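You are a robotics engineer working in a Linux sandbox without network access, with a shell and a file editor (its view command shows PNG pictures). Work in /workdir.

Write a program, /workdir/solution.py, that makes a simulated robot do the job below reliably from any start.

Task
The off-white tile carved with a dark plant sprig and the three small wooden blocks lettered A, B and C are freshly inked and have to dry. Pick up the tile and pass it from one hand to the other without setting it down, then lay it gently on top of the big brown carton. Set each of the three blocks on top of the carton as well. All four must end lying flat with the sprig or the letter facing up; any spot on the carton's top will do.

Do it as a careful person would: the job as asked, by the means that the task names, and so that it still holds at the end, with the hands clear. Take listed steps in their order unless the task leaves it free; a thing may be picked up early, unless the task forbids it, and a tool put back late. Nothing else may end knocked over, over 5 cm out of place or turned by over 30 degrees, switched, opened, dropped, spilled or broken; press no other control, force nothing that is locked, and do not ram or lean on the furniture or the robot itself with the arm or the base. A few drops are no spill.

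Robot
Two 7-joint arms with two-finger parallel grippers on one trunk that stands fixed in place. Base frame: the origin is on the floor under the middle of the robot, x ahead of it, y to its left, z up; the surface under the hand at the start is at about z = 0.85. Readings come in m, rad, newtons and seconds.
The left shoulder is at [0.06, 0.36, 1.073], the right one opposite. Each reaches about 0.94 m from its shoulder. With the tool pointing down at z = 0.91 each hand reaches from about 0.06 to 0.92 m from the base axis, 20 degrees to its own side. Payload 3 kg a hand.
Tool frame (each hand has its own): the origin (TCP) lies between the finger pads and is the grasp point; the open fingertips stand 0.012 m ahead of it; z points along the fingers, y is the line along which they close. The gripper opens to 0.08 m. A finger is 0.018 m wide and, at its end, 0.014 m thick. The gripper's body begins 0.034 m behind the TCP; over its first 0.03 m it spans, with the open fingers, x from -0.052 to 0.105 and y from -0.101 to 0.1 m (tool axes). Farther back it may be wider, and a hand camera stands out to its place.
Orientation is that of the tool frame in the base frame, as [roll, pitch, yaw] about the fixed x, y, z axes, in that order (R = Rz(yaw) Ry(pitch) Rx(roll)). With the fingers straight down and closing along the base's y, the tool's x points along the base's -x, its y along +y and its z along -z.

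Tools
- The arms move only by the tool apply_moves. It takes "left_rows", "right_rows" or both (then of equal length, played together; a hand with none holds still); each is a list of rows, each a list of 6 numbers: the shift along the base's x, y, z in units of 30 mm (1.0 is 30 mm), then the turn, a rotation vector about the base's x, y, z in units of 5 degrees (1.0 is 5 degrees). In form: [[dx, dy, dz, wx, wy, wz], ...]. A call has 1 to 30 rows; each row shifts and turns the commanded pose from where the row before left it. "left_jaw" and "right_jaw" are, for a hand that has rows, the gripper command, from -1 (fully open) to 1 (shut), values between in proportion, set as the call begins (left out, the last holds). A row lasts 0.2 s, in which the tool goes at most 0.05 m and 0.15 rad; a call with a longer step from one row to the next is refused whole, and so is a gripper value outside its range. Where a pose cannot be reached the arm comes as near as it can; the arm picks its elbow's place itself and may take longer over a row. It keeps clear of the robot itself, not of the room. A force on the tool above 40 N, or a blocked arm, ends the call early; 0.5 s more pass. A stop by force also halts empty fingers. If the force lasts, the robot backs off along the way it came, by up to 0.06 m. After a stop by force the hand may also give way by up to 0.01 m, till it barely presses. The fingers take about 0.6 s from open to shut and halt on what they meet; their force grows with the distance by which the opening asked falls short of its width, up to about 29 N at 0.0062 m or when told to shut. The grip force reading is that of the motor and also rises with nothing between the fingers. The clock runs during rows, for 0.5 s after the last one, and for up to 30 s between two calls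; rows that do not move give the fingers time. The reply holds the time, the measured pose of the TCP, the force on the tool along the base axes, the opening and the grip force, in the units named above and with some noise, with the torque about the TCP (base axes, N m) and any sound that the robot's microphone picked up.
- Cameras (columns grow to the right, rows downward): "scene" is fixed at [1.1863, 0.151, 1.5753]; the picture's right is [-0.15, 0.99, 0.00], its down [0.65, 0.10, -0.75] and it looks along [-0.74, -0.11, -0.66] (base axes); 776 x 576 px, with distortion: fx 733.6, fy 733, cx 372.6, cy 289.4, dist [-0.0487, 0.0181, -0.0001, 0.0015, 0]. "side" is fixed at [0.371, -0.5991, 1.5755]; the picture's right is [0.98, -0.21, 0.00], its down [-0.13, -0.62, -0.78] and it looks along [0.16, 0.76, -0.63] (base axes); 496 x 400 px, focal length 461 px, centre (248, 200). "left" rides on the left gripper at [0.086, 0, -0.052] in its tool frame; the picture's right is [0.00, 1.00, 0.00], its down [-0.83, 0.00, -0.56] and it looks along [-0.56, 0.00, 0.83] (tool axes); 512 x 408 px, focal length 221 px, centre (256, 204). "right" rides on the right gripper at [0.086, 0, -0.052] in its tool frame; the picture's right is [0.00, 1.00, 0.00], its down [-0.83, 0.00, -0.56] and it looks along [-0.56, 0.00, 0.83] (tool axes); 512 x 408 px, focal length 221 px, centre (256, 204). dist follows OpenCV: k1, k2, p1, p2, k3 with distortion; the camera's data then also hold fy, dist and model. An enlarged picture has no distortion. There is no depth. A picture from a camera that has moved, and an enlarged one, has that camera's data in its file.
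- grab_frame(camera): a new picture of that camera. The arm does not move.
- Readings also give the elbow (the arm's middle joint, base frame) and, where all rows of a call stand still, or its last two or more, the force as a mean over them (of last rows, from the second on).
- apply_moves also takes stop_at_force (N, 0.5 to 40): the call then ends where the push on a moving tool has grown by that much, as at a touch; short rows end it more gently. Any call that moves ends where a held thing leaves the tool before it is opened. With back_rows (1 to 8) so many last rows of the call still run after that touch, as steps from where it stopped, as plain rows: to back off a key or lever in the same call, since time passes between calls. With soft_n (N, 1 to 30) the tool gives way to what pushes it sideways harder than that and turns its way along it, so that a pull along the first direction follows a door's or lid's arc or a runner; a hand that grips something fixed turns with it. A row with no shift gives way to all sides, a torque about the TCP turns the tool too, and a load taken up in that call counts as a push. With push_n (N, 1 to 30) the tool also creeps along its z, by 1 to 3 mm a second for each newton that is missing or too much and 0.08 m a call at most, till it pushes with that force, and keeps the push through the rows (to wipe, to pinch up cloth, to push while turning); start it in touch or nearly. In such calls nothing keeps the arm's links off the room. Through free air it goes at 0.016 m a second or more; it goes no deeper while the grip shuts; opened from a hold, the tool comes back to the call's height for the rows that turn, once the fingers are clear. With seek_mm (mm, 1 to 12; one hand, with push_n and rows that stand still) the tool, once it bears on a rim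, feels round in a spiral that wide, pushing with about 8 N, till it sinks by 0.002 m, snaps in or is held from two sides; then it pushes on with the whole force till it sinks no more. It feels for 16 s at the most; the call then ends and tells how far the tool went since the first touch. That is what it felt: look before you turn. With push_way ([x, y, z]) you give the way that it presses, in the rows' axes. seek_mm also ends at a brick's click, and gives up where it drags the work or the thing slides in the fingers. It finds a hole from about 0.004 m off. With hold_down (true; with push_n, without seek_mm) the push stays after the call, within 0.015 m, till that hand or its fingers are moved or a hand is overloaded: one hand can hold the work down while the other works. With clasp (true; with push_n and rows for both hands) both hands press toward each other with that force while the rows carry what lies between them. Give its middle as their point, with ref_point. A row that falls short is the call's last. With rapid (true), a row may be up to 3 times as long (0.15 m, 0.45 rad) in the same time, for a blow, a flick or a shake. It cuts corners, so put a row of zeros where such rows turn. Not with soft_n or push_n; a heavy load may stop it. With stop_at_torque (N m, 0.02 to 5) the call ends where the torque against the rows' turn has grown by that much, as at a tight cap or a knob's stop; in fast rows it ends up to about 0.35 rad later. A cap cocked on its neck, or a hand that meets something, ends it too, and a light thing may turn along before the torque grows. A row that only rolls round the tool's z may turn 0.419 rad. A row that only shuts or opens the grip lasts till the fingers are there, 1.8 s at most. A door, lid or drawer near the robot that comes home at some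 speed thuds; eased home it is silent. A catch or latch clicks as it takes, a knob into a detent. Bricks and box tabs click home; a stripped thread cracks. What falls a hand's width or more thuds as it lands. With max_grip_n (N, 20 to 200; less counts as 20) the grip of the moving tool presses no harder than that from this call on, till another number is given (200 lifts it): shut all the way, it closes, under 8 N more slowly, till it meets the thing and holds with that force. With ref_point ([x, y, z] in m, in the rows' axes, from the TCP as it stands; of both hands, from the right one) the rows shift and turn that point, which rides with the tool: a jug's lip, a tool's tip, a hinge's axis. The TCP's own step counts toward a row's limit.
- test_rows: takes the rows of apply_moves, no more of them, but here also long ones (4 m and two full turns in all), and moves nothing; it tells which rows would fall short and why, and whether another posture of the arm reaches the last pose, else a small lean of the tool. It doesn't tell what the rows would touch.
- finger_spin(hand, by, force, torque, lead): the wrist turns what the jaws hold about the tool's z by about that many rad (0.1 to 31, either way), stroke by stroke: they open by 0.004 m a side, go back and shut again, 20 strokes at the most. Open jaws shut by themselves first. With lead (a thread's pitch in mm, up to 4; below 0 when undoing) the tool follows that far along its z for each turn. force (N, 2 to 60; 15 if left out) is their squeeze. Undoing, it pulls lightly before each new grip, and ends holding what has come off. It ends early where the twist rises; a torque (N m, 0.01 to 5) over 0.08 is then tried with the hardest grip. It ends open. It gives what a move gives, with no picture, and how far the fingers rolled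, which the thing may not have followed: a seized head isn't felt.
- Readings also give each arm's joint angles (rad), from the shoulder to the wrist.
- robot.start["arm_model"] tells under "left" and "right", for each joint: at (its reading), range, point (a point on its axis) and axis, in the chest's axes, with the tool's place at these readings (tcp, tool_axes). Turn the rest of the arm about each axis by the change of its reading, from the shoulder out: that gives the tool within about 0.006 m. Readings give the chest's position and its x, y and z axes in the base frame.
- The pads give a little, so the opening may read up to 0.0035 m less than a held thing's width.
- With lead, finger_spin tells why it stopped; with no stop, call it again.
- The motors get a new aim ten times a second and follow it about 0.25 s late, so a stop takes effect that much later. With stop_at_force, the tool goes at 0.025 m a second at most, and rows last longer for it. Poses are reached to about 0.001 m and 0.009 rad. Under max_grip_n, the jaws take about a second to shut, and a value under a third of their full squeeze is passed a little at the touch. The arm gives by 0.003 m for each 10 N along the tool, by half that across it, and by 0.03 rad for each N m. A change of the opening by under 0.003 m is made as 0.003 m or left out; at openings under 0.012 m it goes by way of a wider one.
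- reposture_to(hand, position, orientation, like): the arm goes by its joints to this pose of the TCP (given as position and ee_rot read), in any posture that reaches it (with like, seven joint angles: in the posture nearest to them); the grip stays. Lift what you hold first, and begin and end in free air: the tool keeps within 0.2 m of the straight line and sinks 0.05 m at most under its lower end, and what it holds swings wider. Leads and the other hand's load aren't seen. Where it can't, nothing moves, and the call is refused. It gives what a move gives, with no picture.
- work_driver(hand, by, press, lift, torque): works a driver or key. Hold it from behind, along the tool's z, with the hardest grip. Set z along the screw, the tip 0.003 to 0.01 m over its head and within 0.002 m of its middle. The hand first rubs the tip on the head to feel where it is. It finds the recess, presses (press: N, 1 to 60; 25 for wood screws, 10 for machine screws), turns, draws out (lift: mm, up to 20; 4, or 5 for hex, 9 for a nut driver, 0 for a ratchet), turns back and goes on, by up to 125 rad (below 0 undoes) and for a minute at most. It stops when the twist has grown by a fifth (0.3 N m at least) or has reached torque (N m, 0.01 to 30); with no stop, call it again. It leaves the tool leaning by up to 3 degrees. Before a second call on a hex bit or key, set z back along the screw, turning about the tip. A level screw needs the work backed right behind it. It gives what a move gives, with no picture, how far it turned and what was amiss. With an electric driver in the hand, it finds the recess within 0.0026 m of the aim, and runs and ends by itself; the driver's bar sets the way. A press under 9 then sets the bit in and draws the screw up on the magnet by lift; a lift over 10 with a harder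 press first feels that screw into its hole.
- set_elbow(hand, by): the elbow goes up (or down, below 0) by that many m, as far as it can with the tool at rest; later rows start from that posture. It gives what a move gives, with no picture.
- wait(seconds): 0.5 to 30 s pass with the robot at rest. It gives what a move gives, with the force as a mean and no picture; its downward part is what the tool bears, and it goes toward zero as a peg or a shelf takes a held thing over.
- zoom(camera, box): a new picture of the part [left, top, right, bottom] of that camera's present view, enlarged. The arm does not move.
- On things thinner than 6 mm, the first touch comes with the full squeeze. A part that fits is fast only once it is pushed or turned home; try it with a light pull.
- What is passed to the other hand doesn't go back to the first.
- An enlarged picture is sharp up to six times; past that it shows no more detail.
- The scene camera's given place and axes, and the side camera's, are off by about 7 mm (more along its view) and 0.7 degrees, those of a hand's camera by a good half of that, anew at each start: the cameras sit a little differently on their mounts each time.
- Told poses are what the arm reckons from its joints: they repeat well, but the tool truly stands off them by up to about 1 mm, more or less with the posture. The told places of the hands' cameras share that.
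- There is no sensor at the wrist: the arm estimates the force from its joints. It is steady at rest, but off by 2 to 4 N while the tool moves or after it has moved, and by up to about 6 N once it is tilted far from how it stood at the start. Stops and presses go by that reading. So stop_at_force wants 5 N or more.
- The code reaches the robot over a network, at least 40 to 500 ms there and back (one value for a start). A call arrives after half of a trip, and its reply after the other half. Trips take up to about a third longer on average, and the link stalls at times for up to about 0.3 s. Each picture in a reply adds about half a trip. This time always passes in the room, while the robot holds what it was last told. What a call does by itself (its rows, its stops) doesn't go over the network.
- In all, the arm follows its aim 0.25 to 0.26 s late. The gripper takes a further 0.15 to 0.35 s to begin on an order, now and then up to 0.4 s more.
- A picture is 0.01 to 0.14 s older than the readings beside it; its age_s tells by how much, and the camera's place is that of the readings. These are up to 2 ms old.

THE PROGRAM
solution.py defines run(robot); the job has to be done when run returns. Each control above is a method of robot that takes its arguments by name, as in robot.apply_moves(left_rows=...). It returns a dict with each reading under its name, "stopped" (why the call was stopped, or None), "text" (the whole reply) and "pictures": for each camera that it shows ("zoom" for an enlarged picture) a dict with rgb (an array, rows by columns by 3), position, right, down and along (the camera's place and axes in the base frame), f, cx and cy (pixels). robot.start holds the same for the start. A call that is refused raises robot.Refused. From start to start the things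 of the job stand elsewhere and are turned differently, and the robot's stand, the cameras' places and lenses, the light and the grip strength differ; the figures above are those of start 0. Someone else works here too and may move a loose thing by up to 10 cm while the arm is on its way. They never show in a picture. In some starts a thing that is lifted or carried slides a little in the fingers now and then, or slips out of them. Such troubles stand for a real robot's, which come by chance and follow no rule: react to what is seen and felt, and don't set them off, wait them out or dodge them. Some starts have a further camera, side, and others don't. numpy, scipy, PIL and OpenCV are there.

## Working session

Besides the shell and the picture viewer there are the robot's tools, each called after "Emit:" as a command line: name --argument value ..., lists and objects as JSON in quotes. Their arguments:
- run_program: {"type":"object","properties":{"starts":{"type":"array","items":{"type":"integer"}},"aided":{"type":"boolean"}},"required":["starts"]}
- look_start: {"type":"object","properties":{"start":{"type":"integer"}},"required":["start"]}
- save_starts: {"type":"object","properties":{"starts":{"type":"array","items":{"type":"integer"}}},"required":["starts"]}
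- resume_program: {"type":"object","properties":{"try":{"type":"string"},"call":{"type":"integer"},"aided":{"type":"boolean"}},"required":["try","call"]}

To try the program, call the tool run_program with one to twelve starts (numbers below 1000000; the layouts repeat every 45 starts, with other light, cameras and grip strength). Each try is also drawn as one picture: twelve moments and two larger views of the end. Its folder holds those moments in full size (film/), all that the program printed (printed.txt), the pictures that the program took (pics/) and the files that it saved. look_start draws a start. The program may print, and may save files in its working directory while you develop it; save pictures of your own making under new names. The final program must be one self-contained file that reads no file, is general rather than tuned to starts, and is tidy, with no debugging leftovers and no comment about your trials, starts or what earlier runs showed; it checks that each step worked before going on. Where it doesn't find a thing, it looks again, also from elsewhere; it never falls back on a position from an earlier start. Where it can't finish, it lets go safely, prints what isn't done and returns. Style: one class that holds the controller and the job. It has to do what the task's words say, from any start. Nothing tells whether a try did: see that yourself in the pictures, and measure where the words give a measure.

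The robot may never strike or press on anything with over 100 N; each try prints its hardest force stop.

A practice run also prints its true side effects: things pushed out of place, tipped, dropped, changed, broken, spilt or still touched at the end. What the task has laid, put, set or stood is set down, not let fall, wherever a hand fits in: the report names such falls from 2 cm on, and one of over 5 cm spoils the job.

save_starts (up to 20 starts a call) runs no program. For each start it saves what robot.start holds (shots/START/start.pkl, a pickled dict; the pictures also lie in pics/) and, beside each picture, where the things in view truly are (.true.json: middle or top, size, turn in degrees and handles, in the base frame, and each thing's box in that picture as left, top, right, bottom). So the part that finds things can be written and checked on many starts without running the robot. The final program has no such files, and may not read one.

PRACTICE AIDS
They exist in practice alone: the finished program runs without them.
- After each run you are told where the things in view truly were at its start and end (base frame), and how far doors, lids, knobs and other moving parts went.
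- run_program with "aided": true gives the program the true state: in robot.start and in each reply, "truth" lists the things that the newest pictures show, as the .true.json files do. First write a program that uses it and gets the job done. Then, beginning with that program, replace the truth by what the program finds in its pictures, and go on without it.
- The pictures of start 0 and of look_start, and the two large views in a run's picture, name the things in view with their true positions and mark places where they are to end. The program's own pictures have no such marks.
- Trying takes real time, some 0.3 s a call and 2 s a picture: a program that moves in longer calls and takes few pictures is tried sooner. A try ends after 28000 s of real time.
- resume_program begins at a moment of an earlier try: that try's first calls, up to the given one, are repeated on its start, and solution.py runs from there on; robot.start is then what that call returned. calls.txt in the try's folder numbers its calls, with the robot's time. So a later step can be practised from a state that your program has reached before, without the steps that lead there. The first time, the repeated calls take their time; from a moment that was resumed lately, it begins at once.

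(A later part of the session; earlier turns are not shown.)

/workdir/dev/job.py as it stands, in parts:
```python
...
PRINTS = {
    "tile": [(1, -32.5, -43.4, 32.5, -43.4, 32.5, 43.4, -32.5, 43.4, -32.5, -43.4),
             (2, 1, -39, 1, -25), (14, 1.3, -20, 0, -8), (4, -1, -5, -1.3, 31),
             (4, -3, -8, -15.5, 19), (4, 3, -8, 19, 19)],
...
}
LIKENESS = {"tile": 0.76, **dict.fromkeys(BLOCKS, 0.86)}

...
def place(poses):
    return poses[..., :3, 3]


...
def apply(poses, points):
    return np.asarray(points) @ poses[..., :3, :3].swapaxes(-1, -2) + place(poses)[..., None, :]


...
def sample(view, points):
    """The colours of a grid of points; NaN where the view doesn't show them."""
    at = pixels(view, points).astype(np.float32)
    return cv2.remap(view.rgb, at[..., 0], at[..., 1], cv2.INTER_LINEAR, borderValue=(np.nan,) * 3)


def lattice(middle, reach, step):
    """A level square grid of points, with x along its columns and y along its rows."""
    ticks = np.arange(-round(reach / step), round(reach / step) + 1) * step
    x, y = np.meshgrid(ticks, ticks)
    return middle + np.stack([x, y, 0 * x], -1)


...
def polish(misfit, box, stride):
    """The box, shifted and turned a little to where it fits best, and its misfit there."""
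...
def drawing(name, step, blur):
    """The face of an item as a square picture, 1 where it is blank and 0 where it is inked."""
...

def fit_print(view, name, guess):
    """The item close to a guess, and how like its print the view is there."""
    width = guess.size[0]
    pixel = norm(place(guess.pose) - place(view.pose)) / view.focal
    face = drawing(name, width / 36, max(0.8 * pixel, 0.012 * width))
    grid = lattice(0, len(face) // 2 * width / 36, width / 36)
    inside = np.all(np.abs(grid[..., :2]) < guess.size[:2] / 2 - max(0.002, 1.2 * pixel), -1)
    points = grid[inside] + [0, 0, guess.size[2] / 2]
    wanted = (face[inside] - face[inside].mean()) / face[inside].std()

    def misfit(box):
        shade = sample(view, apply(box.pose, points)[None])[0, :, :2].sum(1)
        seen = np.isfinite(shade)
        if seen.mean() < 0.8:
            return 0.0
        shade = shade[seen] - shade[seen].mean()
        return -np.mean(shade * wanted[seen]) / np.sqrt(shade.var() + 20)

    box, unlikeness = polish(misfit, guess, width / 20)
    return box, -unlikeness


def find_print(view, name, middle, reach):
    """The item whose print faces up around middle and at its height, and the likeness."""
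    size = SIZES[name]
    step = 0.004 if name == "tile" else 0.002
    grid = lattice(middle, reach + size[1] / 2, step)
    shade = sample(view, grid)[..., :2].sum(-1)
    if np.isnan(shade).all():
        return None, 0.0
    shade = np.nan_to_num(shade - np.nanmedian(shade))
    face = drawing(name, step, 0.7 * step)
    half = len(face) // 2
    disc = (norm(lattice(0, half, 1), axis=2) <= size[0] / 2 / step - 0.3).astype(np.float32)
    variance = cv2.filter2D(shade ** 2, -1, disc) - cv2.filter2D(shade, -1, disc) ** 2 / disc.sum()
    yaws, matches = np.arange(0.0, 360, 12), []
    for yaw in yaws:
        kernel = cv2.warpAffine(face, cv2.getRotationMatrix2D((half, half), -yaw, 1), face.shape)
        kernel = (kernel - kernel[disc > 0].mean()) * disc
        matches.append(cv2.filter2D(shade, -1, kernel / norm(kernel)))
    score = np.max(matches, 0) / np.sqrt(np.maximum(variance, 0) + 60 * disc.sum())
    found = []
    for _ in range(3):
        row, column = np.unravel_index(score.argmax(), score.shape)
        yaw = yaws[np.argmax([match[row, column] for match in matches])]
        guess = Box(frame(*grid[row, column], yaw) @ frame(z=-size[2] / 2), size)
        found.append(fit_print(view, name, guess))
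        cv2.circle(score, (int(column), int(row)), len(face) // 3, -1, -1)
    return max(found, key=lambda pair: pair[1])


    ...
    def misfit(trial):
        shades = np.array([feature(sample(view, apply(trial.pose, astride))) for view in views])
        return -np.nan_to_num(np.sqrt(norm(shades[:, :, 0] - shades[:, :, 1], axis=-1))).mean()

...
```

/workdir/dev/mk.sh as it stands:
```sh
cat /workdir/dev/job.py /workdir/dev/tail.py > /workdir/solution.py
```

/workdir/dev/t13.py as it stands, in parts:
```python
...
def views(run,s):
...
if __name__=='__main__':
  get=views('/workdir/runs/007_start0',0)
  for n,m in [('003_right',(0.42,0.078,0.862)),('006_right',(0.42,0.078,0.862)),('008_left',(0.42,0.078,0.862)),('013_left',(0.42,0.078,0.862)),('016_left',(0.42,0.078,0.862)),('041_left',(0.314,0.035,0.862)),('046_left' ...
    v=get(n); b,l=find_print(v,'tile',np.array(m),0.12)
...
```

```bash
cd /workdir/dev; python - <<'EOF'
s=open('job.py').read()
old=s[s.index("def fit_print("):s.index("    def misfit(box):\n        shade")]
new='''def softened(view, point, blur):
    """The view blurred by at least so many metres around a point, and the blur that it then has."""
    pixel = norm(point - place(view.pose)) / view.focal
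    if blur < 0.9 * pixel:
        return view, 0.8 * pixel
    return view._replace(rgb=cv2.GaussianBlur(view.rgb, (0, 0), np.sqrt((blur / pixel) ** 2 - 0.64))), blur


def fit_print(view, name, guess):
    """The item close to a guess, and how like its print the view is there."""
    step = guess.size[0] / 36
    view, blur = softened(view, place(guess.pose), 0.6 * step)
    face = drawing(name, step, blur)
    grid = lattice(0, len(face) // 2 * step, step)
    border = np.maximum(1.5 * blur, (0.004, 0.012) if name == "tile" else 0.002)
    inside = np.all(np.abs(grid[..., :2]) < guess.size[:2] / 2 - border, -1)
    points = grid[inside] + [0, 0, guess.size[2] / 2]
    wanted = (face[inside] - face[inside].mean()) / face[inside].std()

'''
s=s.replace(old,new).replace("polish(misfit, guess, width / 20)","polish(misfit, guess, 2 * step)")
s=s.replace("    shade = sample(view, grid)[..., :2].sum(-1)\n    if np.isnan","    shade = sample(softened(view, middle, step / 2)[0], grid)[..., :2].sum(-1)\n    if np.isnan")
open('job.py','w').write(s)
EOF
sed -i 's/0.03,1.056/0.03,1.126/g' t13.py; python t13.py; sed -i 's/0.6 \* step)/0.85 * step)/' job.py; python t13.py
```

```text
003_right [0.4229 0.0754 0.856 ] -143.7 0.87 false 0.52 0.46 0.29
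006_right [0.4238 0.0764 0.856 ] -143.4 0.89 false 0.59 0.55 0.42
008_left [0.4165 0.078  0.856 ] -143.6 0.8 false 0.43 0.46 0.31
013_left [0.4161 0.0784 0.856 ] -143.6 0.86 false 0.32 0.55 0.44
016_left [0.4187 0.0782 0.856 ] -143.7 0.82 false 0.38 0.0 0.36
041_left [0.3145 0.0356 0.856 ] -74.8 0.88 false 0.22 0.0 0.43
046_left [0.3115 0.0353 0.856 ] -74.5 0.88 false 0.29 0.59 0.35
054_left [0.372  0.0308 1.12  ] -79.6 0.78 false 0.52 0.41 0.45
056_left [0.3707 0.0309 1.12  ] -79.4 0.83 false 0.56 0.44 0.41
059_left [0.3721 0.0329 1.12  ] -79.6 0.74 false 0.33 0.49 0.59
003_right [0.4229 0.0754 0.856 ] -143.7 0.87 false 0.52 0.54 0.29
006_right [0.4238 0.0764 0.856 ] -143.4 0.89 false 0.59 0.55 0.42
008_left [0.4168 0.078  0.856 ] -143.2 0.9 false 0.47 0.52 0.32
013_left [0.4161 0.0784 0.856 ] -143.6 0.86 false 0.32 0.55 0.44
016_left [0.4186 0.0782 0.856 ] -143.2 0.84 false 0.41 0.0 0.39
041_left [0.3143 0.0357 0.856 ] -74.5 0.91 false 0.25 0.0 0.48
046_left [0.3115 0.0353 0.856 ] -74.5 0.88 false 0.29 0.59 0.35
054_left [0.372  0.0309 1.12  ] -79.9 0.81 false 0.52 0.41 0.45
056_left [0.3707 0.0311 1.12  ] -79.3 0.87 false 0.56 0.44 0.41
059_left [0.3728 0.0331 1.12  ] -80.0 0.76 false 0.33 0.49 0.59
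```

```bash
cd /workdir/dev; cat > t14.py <<'EOF'
from t13 import *
get=views('/workdir/runs/007_start0',0)
ims=[];fine=[]
for n,m in [('016_left',(0.42,0.078,0.862)),('041_left',(0.314,0.035,0.862)),('054_left',(0.37,0.03,1.126)),('059_left',(0.37,0.03,1.126))]:
    v=get(n); b,l=find_print(v,'tile',np.array(m),0.12)
    g=lattice(0,0.065,0.0003)+[0,0,0.006]
    ims.append(np.nan_to_num(sample(v,apply(b.pose,g.reshape(-1,3)).reshape(g.shape))).astype(np.uint8)[...,::-1])
f=drawing('tile',0.0003,0.0003); f=cv2.copyMakeBorder(f,17,17,17,17,cv2.BORDER_REPLICATE)
ims.append(np.repeat((f*255).astype(np.uint8)[...,None],3,2))
print([i.shape for i in ims])
cv2.imwrite('o.png',np.hstack([i[:,50:-50] for i in ims]))
EOF
python t14.py
```

```text
[(435, 435, 3), (435, 435, 3), (435, 435, 3), (435, 435, 3), (435, 435, 3)]
```

View /workdir/dev/o.png

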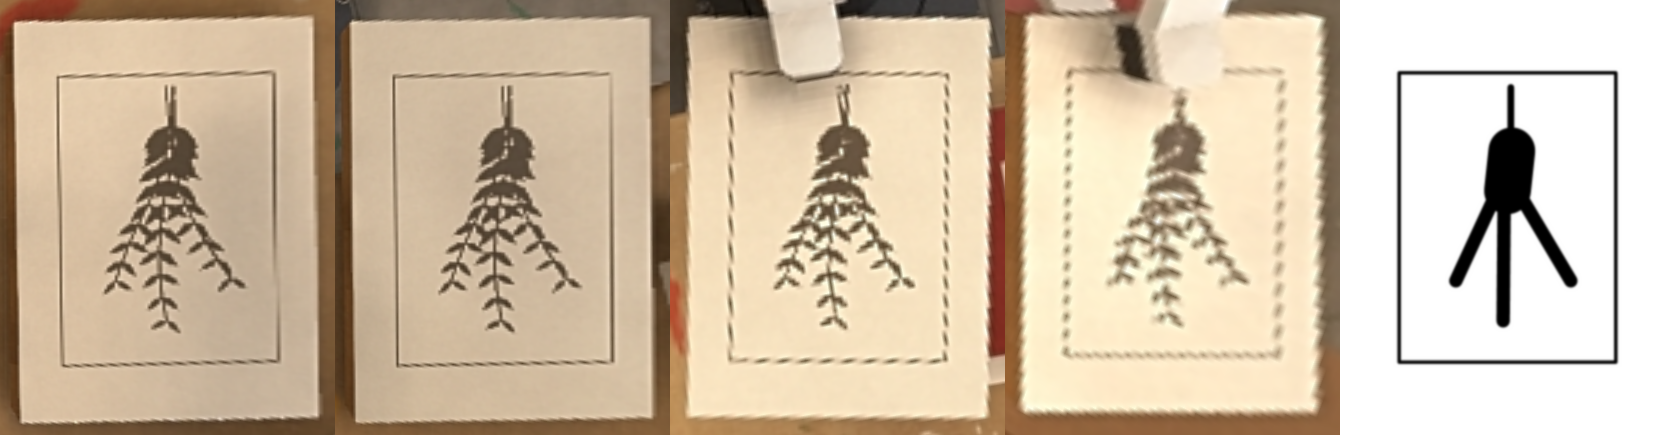

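```bash
cd /workdir/dev; python - <<'EOF'
s=open('job.py').read()
old=s[s.index("    border = np.maximum(1.5"):s.index("    points = grid[inside]")]
new='''    offsets = np.abs(grid[..., :2])
    under_finger = (offsets[..., 0] < 0.024) & (offsets[..., 1] > 0.034)
    inside = np.all(offsets < guess.size[:2] / 2 - max(0.002, 2 * blur), -1) & ~under_finger
'''
s=s.replace(old,new).replace('"tile": [(1, -32.5','"tile": [(0.8, -32.5').replace("(4, -1, -5, -1.3, 31)","(4, -1, -5, -1.3, 32)").replace('LIKENESS = {"tile": 0.76','LIKENESS = {"tile": 0.74')
open('job.py','w').write(s)
EOF
python t13.py; cat t11.py | head -40
```

```text
003_right [0.4225 0.0759 0.856 ] -143.4 0.89 false 0.57 0.6 0.38
006_right [0.4238 0.0765 0.856 ] -143.2 0.91 false 0.67 0.64 0.48
008_left [0.4166 0.0782 0.856 ] -143.0 0.91 false 0.51 0.66 0.39
013_left [0.4162 0.0783 0.856 ] -143.6 0.88 false 0.38 0.61 0.49
016_left [0.4182 0.0786 0.856 ] -143.0 0.88 false 0.48 0.0 0.44
041_left [0.314  0.0356 0.856 ] -74.3 0.94 false 0.25 0.0 0.54
046_left [0.3115 0.0354 0.856 ] -74.4 0.9 false 0.36 0.65 0.44
054_left [0.3719 0.0312 1.12  ] -81.5 0.86 false 0.58 0.5 0.49
056_left [0.3702 0.0312 1.12  ] -80.1 0.89 false 0.62 0.54 0.51
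059_left [0.3714 0.033  1.12  ] -80.2 0.91 false 0.41 0.56 0.69
import pickle,time,numpy as np,cv2
from common import load
from job import *
np.set_printoptions(precision=3,suppress=True,linewidth=200)
CAM=np.eye(4); CAM[:3,:3]=np.array([[0,1,0],[-0.8275,0,-0.5615],[-0.5615,0,0.8275]]).T; CAM[:3,3]=(0.0863,0,-0.0526)
class Fake:
    def __init__(s,d): s.start=d
ims=[]
for s in (0,62,66,72,74,64,70,75,78,51):
    P=pickle.load(open(f'/workdir/runs/006_start{s}/views.pkl','rb'))
    d,T=load(s%45); c=[t for t in T if t['name']=='stock carton'][0]
    rb=Fake(d); J=Job(rb); V=[]
    for p,h in zip(P,('left','right')*2):
        cam=frame(*p['position']); cam[:3,:3]=np.transpose([p[a] for a in ('right','down','along')]); tool=cam@inv(CAM)
        J.readings={h+'_position':place(tool),h+'_ee_rot':Rotation.from_matrix(tool[:3,:3]).as_euler('xyz'),h+'_grip_width':0.08}
        J.mounts[h]=np.zeros(3); J.mounts[h]=find_mount(J.view(h,p),tool,0.08)
        rb.grab_frame=lambda camera:{'pictures':{h:p}}
        V.append(J.snap(h))
    t0=time.time()
    b,sc=find_box([V[1],V[3]],SIZES['carton'],np.array([0.72,-0.15,1.05]),0.3,0.006,colour)
    bk,sb=find_box(V,SIZES['book'],np.array([0.65,0,0.868]),0.35,0.008,redness)
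    tb,st=find_box(V,SIZES['table'],np.array([0.65,0,0.85]),0.15,0.01,warmth,[place(b.pose),place(bk.pose)])
    for i in (1,3):
        b1,s1=find_box([V[i]],SIZES['carton'],place(top(b)),0.12,0.006,colour); print('    ',(place(b1.pose)-c['centre'])[:2]*1000,round(s1,2),end='')
    print('  mount',J.mounts['right']*1000)
    J.things.update(carton=b,table=tb); t1=time.time()
    miss=J.search([V[2],V[0],V[1],V[3]],ITEMS)
    sh=find_sheets(V,tb,J.things.get('tile',bk))
    err=[min(norm(np.array(t['centre'])-place(J.things[n].pose)) for t in T)*1000 for n in ITEMS if n in J.things]
    print(s,'carton',(place(b.pose)-c['centre'])[:2]*1000,round((heading(b.pose)-c['yaw']+90)%180-90,1),round(sc,2),'table',place(tb.pose)[:2],round(heading(tb.pose),1),round(st,2),'book',round(sb,2),miss,np.round(err,1),round(t1-t0,1),round(time.time()-t1,1))
    row=[]
    for v in V:
        im=np.nan_to_num(v.rgb).astype(np.uint8)
        for bb in (*J.things.values(),bk,*sh):
            q=apply(top(bb),np.array([[1,1,0],[1,-1,0],[-1,-1,0],[-1,1,0]])*bb.size/2)
            cv2.polylines(im,[np.rint(pixels(v,q)*16).astype(np.int32)],True,(0,255,255),1,cv2.LINE_AA,4)
        row.append(im)
    ims.append(np.hstack([row[2],row[1]]))
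cv2.imwrite('o.png',np.vstack([np.hstack(ims[i:i+2]) for i in (0,4,6,8)])[...,::-1])
```

```bash
cd /workdir/dev; sed -i 's/LIKENESS = {"tile": 0.74/LIKENESS = {"tile": 0.78/' job.py; python t11.py | grep -o '^[0-9]* carton\|book.*' | paste - - | cut -c1-100; sh mk.sh
```

```text
0 carton	book 0.61 [] [4.1 3.3 3.4 3.8] 1.6 2.7
62 carton	book 0.75 [] [3.5 3.8 2.9 3.2] 1.8 2.5
66 carton	book 0.73 [] [0.3 1.9 1.7 3.8] 2.5 3.3
72 carton	book 0.75 [] [1.2 1.7 2.4 1.9] 1.8 1.6
74 carton	book 0.71 [] [1.3 3.6 2.6 3.4] 1.6 1.8
64 carton	book 0.7 [] [2.3 1.8 2.1 0.6] 1.9 1.9
70 carton	book 0.67 [] [6.  3.4 4.5 4.2] 1.9 2.2
75 carton	book 0.54 [] [0.4 1.7 1.8 2. ] 1.9 2.2
78 carton	book 0.69 [] [1.  0.9 0.7 1.1] 2.8 2.9
51 carton	book 0.52 [] [3.1 3.4 2.8 2.7] 2.8 2.8
```

Emit:
run_program --starts '[0]'

```text
start 0: the program crashed; ended at 202 s after 94 calls; force stops 0; side effects: none; picture: runs/008_start0/film.png
truly, at the start (base frame, m): lino block middle [0.42, 0.078, 0.856], turned -144.0 degrees; stock carton middle [0.731, -0.126, 0.95], turned 94.0 degrees; type block middle [0.615, 0.217, 0.862], turned 10.0 degrees; type block middle [0.606, 0.325, 0.862], turned -59.0 degrees; type block middle [0.462, 0.301, 0.862], turned -128.0 degrees; etching paper middle [0.61, -0.11, 0.85], its own corners [[0.535, -0.205, 0.85], [0.685, -0.205, 0.85], [0.685, -0.015, 0.85], [0.535, -0.015, 0.85]], 100% lying open; edition book middle [0.4, -0.13, 0.859], turned 0.0 degrees; etching paper middle [0.42, -0.11, 0.85], its own corners [[0.345, -0.205, 0.85], [0.495, -0.205, 0.85], [0.495, -0.015, 0.85], [0.345, -0.015, 0.85]], 100% lying open
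truly, at the end (base frame, m): lino block middle [0.767, -0.082, 1.056], turned 7.0 degrees; stock carton middle [0.731, -0.126, 0.95], turned 94.0 degrees; type block middle [0.588, 0.225, 0.862], turned 15.0 degrees; type block middle [0.64, -0.15, 1.062], turned -30.0 degrees; type block middle [0.664, -0.087, 1.062], turned -150.0 degrees; press felt middle [0.792, 0.182, 0.851], its own corners [[0.666, 0.059, 0.851], [0.905, 0.055, 0.851], [0.912, 0.296, 0.851], [0.673, 0.301, 0.851]], 100% lying open; paper table etching paper drawer middle [0.62, 0.001, 0.753], slid to 0.0 (shut 0.0, open 0.381); etching paper middle [0.61, -0.11, 0.85], its own corners [[0.535, -0.205, 0.85], [0.685, -0.205, 0.85], [0.685, -0.015, 0.85], [0.535, -0.015, 0.85]], 100% lying open; paper table blotters drawer middle [0.62, 0.001, 0.663], slid to 0.0 (shut 0.0, open 0.381); etching paper middle [0.42, -0.11, 0.85], its own corners [[0.345, -0.205, 0.85], [0.495, -0.205, 0.85], [0.495, -0.015, 0.85], [0.345, -0.015, 0.85]], 100% lying open; edition book middle [0.4, -0.13, 0.859], turned 0.0 degrees
truly, parts that move: paper table etching paper drawer slides from 0 (shut) to 381 (open) mm: 0 at the start, 0 to 0 on the way, 0 at the end; paper table blotters drawer slides from 0 (shut) to 381 (open) mm: 0 at the start, 0 to 0 on the way, 0 at the end; paper table white mounts drawer slides from 0 (shut) to 381 (open) mm: 0 at the start, 0 to 0 on the way, 0 at the end; paper table cream mounts drawer slides from 0 (shut) to 381 (open) mm: 0 at the start, 0 to 0 on the way, 0 at the end; easel ledge slides from 0 (shut) to 400 (open) mm: -0 at the start, -0 to -0 on the way, -0 at the end
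163,0.2168,0.8615,8.9) d=1 L=0.98
    right {'stop_at_force': 10} open=None -> w=0.0715 at [0.6162 0.2173 0.8676] F=[-2.6  2.2  0.3] stop=None
    right {} open=0 -> w=0.0496 at [0.6162 0.2173 0.8676] F=[-2.6  2.4  0.4] stop=None
    right {} open=None -> w=0.0396 at [0.6161 0.2172 0.9481] F=[-3.7  2.7 -1.4] stop=stopped in row 5 (right hand): the held thing left the tool; the commanded pose is now the measured one
Trouble: the right hand didn't arrive: stopped in row 5 (right hand): the held thing left the tool; the commanded pose is now the measured one
Traceback (most recent call last):
  File "solution.py", line 1080, in work
    if not self.step():
           ~~~~~~~~~^^
  File "solution.py", line 1057, in step
    self.pick_block(blocks)
    ~~~~~~~~~~~~~~~^^^^^^^^
  File "solution.py", line 1001, in pick_block
    return self.move_block(hand, name, plan.steps, opening, keep_free)
           ~~~~~~~~~~~~~~~^^^^^^^^^^^^^^^^^^^^^^^^^^^^^^^^^^^^^^^^^^^^
  File "solution.py", line 1108, in outer
    return inner(self, *a, **k)
  File "solution.py", line 1013, in move_block
    self.move(hand, steps[2:])
    ~~~~~~~~~^^^^^^^^^^^^^^^^^
  File "solution.py", line 489, in move
    raise RuntimeError(f"the {hand} hand didn't arrive: {stopped or 'out of reach'}")
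RuntimeError: the right hand didn't arrive: stopped in row 5 (right hand): the held thing left the tool; the commanded pose is now the measured one

During handling of the above exception, another exception occurred:

Traceback (most recent call last):
  File "solution.py", line 1100, in run
    Job(robot).work()
    ~~~~~~~~~~~~~~~^^
  File "solution.py", line 1087, in work
    self.back_off(hand)
    ~~~~~~~~~~~~~^^^^^^
  File "solution.py", line 518, in back_off
    self.follow(hand, [frame(*way) @ self.aims[hand]], 0.015)
    ~~~~~~~~~~~^^^^^^^^^^^^^^^^^^^^^^^^^^^^^^^^^^^^^^^^^^^^^^
  File "solution.py", line 480, in follow
    return self.command(hand, rows or [[0] * 6], **options)
           ~~~~~~~~~~~~^^^^^^^^^^^^^^^^^^^^^^^^^^^^^^^^^^^^
  File "solution.py", line 1117, in _command
    return _cmd(self, hand, rows, opening, **o)
  File "solution.py", line 468, in command
    raise RuntimeError(f"{name} slipped out of the {hand} hand")
RuntimeError: A slipped out of the right hand
```

```bash
cd /workdir; cut -c1-210 runs/008_start0/printed.txt | sed 's/stop=stopped in row \([0-9]*\).*/STOP \1/' | head -62
```

```text
[0] survey []
    carton (0.7334,-0.1284,0.9500,-85.9); book (0.4013,-0.1313,0.8590,0.2); table (0.6168,0.0470,0.4250,0.3); tile (0.4159,0.0786,0.8560,-142.8); A (0.6120,0.2168,0.8615,9.2); B (0.6030,0.3252,0.8615,-59.7); C 
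[13] pick_tile []
[13] slide_tile []
    notice tile (0.4184,0.0784,0.8560,-143.0) d=3 L=0.88; A unseen; B unseen; C unseen
    left {'stop_at_force': 6} open=None -> w=0.0640 at [0.4188 0.0774 0.8744] F=[-0.4 -0.2  0.9] STOP 8
    left {'push_n': 10} open=None -> w=0.0637 at [0.3129 0.0324 0.8742] F=[3.2 2.6 9.1] stop=None
    notice tile (0.3123,0.0336,0.8560,-75.5) d=2 L=0.94
[39] pick_tile []
    notice tile (0.3123,0.0336,0.8560,-75.5) d=0 L=0.89; A (0.6120,0.2168,0.8615,9.2) d=0 L=0.92; B (0.6030,0.3252,0.8615,-59.7) d=0 L=0.94; C (0.4588,0.3006,0.8615,-128.6) d=0 L=0.93
    right {'stop_at_force': 10} open=None -> w=0.0440 at [0.2607 0.0297 0.8562] F=[-5.6  6.2  0.3] stop=None
    right {} open=0 -> w=0.0118 at [0.2606 0.0297 0.8562] F=[-5.7  6.2  0.3] stop=None
[56] hand_over []
[59] locate ['left', 'tile']
    notice tile (0.3723,0.0311,1.1200,-82.6) d=3 L=0.86
    left {'stop_at_force': 10} open=None -> w=0.0440 at [0.4214 0.0378 1.1197] F=[-0.3 -1.6 -0.3] stop=None
    left {} open=0 -> w=0.0118 at [0.4215 0.0378 1.1197] F=[-0.2 -1.6 -0.2] stop=None
    right {} open=0.044 -> w=0.0438 at [0.3203 0.0307 1.1199] F=[-4.   4.1 -1.5] stop=None
[75] lay_tile []
    carton (0.7319,-0.1279,0.9500,-85.8)
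    carton (0.7320,-0.1279,0.9500,-85.9)
    notice tile (0.7606,-0.0361,1.0960,7.1) d=3 L=0.87
    left {'stop_at_force': 6} open=None -> w=0.0118 at [0.7561 0.0145 1.0561] F=[ 3.3 -3.7  0.4] STOP 9
    left {} open=0.044 -> w=0.0438 at [0.7559 0.0146 1.0554] F=[ 3.1 -3.2 -0.7] stop=None
    notice tile (0.7599,-0.0369,1.0560,6.7) d=0 L=0.94
[95] push_tile_in []
    left {} open=0 -> w=0.0000 at [0.7542 0.0552 1.0558] F=[ 2.4 -4.2 -0.5] stop=None
    left {'stop_at_force': 10} open=None -> w=0.0000 at [ 0.7571 -0.0139  1.0701] F=[ 0.7 -2.4  0.7] stop=None
    notice tile (0.7688,-0.0851,1.0560,8.2) d=49 L=0.94
[104] move_block ['right', 'C', np.float64(0.07200000000000001)]
    notice C (0.4622,0.3018,0.8615,-129.4) d=4 L=0.97; A (0.6164,0.2165,0.8615,9.3) d=4 L=1.03; B unseen
    right {'stop_at_force': 10} open=None -> w=0.0718 at [0.4622 0.3034 0.8667] F=[-1.2  0.6 -0.7] stop=None
    right {} open=0 -> w=0.0496 at [0.4623 0.3033 0.8669] F=[-1.1  0.9 -1. ] stop=None
[122] set_block ['right']
Trouble: no place to set C down
[124] set_block ['right']
    right {'stop_at_force': 6} open=None -> w=0.0496 at [ 0.6659 -0.0857  1.0667] F=[-2.8  2.1  0.9] STOP 13
    right {} open=0.0716 -> w=0.0715 at [ 0.666  -0.0858  1.0656] F=[-2.   1.8 -0.1] stop=None
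    notice C (0.6648,-0.0862,1.0615,-150.2) d=1 L=0.97
[136] survey []
    carton (0.7332,-0.1285,0.9500,-85.9); book (0.4012,-0.1317,0.8590,0.1); table (0.6178,0.0483,0.4250,0.3); tile (0.7713,-0.0841,1.0560,7.3); A (0.6127,0.2166,0.8615,9.6); B (0.6036,0.3253,0.8615,-59.7); C (0
[148] move_block ['left', 'B', np.float64(0.056)]
    notice B (0.6060,0.3251,0.8615,-59.4) d=2 L=0.96; A (0.6153,0.2160,0.8615,9.7) d=3 L=0.98
    left {'stop_at_force': 10} open=None -> w=0.0564 at [0.6062 0.3239 0.8669] F=[ 0.1  0.3 -0.2] stop=None
    left {} open=0 -> w=0.0336 at [0.6061 0.3239 0.867 ] F=[ 0.1  0.3 -0.1] stop=None
[168] set_block ['left']
    left {'stop_at_force': 6} open=None -> w=0.0336 at [ 0.6393 -0.1503  1.0673] F=[0.4 0.  0.7] STOP 14
    left {} open=0.0556 -> w=0.0556 at [ 0.6389 -0.1501  1.0659] F=[-0.3 -0.2 -0.1] stop=None
    notice B (0.6393,-0.1489,1.0615,-29.9) d=1 L=0.98
[182] move_block ['right', 'A', np.float64(0.07200000000000001)]
    notice A (0.6163,0.2168,0.8615,8.9) d=1 L=0.98
    right {'stop_at_force': 10} open=None -> w=0.0715 at [0.6162 0.2173 0.8676] F=[-2.6  2.2  0.3] stop=None
    right {} open=0 -> w=0.0496 at [0.6162 0.2173 0.8676] F=[-2.6  2.4  0.4] stop=None
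    right {} open=None -> w=0.0396 at [0.6161 0.2172 0.9481] F=[-3.7  2.7 -1.4] STOP 5
Trouble: the right hand didn't arrive: stopped in row 5 (right hand): the held thing left the tool; the commanded pose is now the measured one
Traceback (most recent call last):
  File "solution.py", line 1080, in work
    if not self.step():
           ~~~~~~~~~^^
  File "solution.py", line 1057, in step
    self.pick_block(blocks)
    ~~~~~~~~~~~~~~~^^^^^^^^
```

View /workdir/runs/008_start0/film.png

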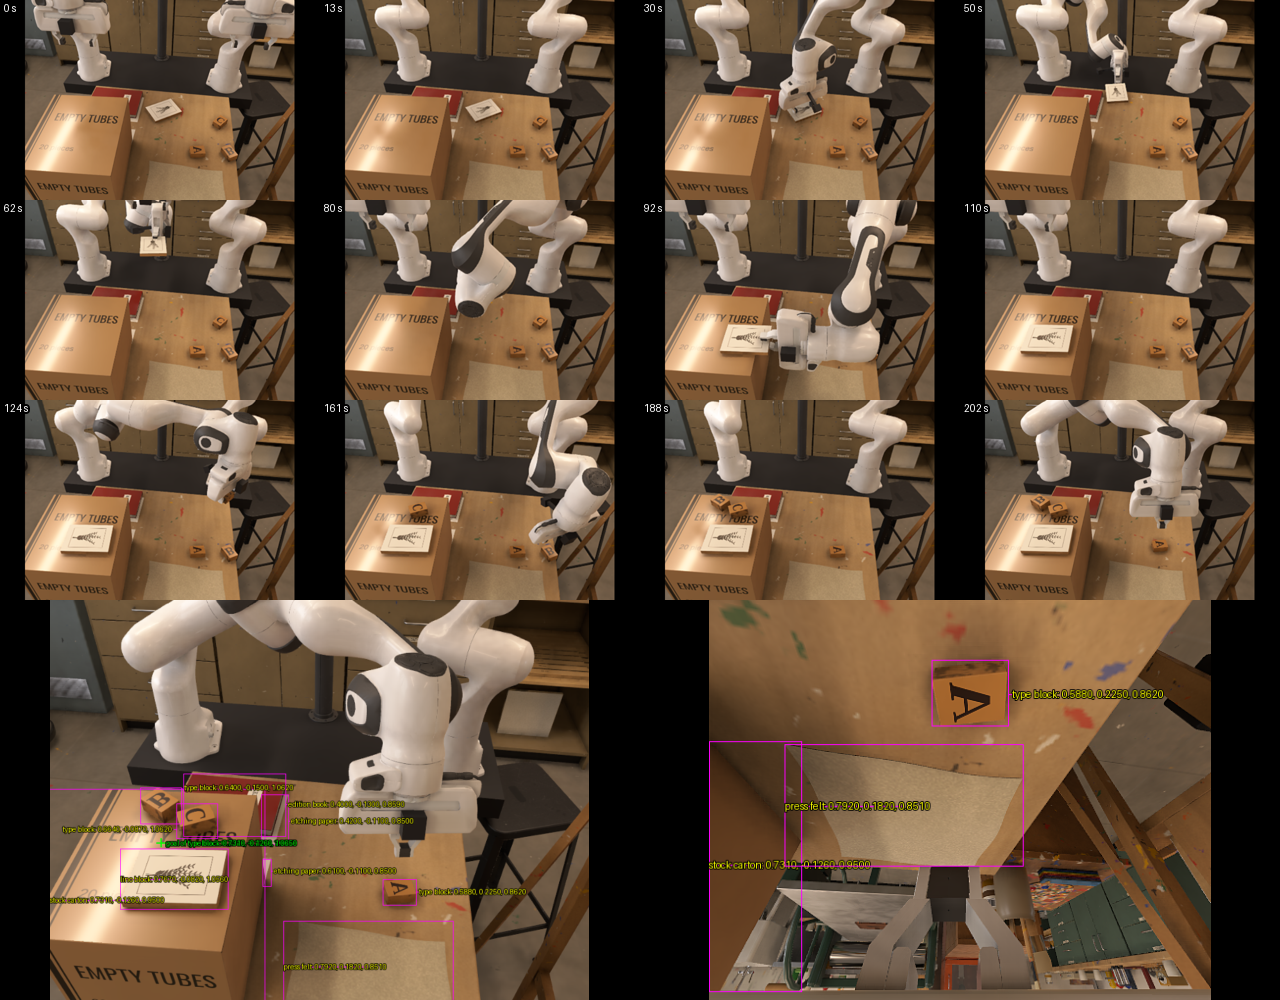

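```bash
cd /workdir/dev; python mock.py v 0 2 17 21 2>&1 | cut -c1-260
```

```text
no place to set C down ['slide', 'r:tile(5)', 'l:tile(-170)', 'lay(-86,30)', 'push15', 'r:C'] [ 0.261 -0.609 -0.191  1.92  -0.098  1.994  0.081] [ 0.569  1.077  0.893  1.    -0.777  1.361  0.396]
right 3/5 {'q7': 3, 'arm:7': 1, 'arm:24': 1}
right 0/1 {'carton:20': 26, 'q7': 11, 'carton:9': 24, 'tile:9': 3, 'carton:26': 18, 'carton:30': 22, 'ok': 3, 'carton:31': 1}
right 1/1 {'ok': 3}
right 0/2 {'arm:25': 105}
right 0/3 {'arm:25': 105}
right 0/5 {'arm:25': 105}
left 0/1 {'ok': 1}
right 0/1 {'ok': 1}
right 1/1 {'ok': 1}
right 2/1 {'ok': 1}
right 0/1 {'carton:20': 26, 'q7': 11, 'carton:9': 24, 'tile:9': 3, 'carton:26': 18, 'carton:30': 22, 'carton:35': 1, 'carton:36': 2, 'carton:31': 1}
right 0/2 {'arm:25': 108}
right 0/3 {'arm:25': 108}
right 0/5 {'arm:25': 108}
0 cpu 11 sim 103 calls 39 slack 0.27 slide r:tile(5) l:tile(-170) lay(-86,30) push15 r:C | 
no place to set C down ['slide', 'r:tile(-0)', 'l:tile(-180)', 'lay(-82,30)', 'push15', 'r:C'] [ 0.25  -0.607 -0.184  1.92  -0.094  1.994  0.076] [ 0.713  0.715  0.547  1.449 -0.396  1.088  1.265]
right 6/5 {'ok': 1}
right 0/1 {'q4': 10, 'q7': 16, 'carton:26': 33, 'carton:30': 26, 'ok': 10, 'carton:31': 1}
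right 1/1 {'ok': 10}
right 0/2 {'arm:24': 87}
right 0/3 {'arm:24': 87}
right 0/5 {'arm:24': 87}
left 0/1 {'ok': 1}
right 0/1 {'ok': 1}
right 1/1 {'ok': 1}
right 2/1 {'ok': 1}
right 0/1 {'q4': 10, 'q7': 16, 'carton:26': 33, 'carton:30': 26, 'carton:35': 7, 'carton:31': 1, 'carton:36': 1, 'carton:34': 1, 'carton:38': 1}
right 0/2 {'arm:24': 96}
right 0/3 {'arm:24': 96}
right 0/5 {'arm:24': 96}
2 cpu 11 sim 105 calls 39 slack 0.17 slide r:tile(-0) l:tile(-180) lay(-82,30) push15 r:C | 
no safe way for the left hand ['slide', 'r:tile(-30)', 'l:tile(-165)', 'lay(-64,51)', 'push15'] [-0.313  0.902  1.328  1.606  2.136 -0.139 -1.454] [ 0.32   0.05  -0.217  1.391  0.011  1.702  0.105]
right 1/3 {'ok': 6, 'q7': 10}
right 2/3 {'ok': 4}
right 3/3 {'ok': 4}
right 0/5 {'ok': 16}
right 1/5 {'ok': 16}
right 2/5 {'ok': 16}
right 3/5 {'q7': 16}
left 0/1 {'q5': 1}
left 0/2 {'ok': 1}
left 1/2 {'q5': 1}
left 0/3 {'ok': 1}
left 1/3 {'q5': 1}
left 0/5 {'ok': 1}
left 1/5 {'q6': 1}
17 cpu 11 sim 91 calls 33 slack 0.10 slide r:tile(-30) l:tile(-165) lay(-64,51) push15 | 
no safe way for the left hand ['slide', 'r:tile(-30)', 'l:tile(-165)', 'lay(-68,43)', 'push14'] [-0.408  0.978  1.435  1.661  2.283 -0.188 -1.703] [ 0.393  0.105 -0.339  1.359 -0.133  1.993 -0.509]
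right 3/3 {'tile:27': 1, 'tile:26': 1, 'tile:30': 2, 'ok': 4}
right 0/5 {'ok': 23}
right 1/5 {'ok': 23}
right 2/5 {'ok': 23}
right 3/5 {'q7': 17, 'ok': 6}
right 4/5 {'ok': 5}
right 5/5 {'tile:27': 1, 'tile:26': 1, 'tile:30': 2, 'ok': 1}
left 0/1 {'q5': 1}
left 0/2 {'ok': 1}
left 1/2 {'q5': 1}
left 0/3 {'ok': 1}
left 1/3 {'q5': 1}
left 0/5 {'ok': 1}
left 1/5 {'q6': 1}
21 cpu 13 sim 92 calls 34 slack 0.14 slide r:tile(-30) l:tile(-165) lay(-68,43) push14 | 
```

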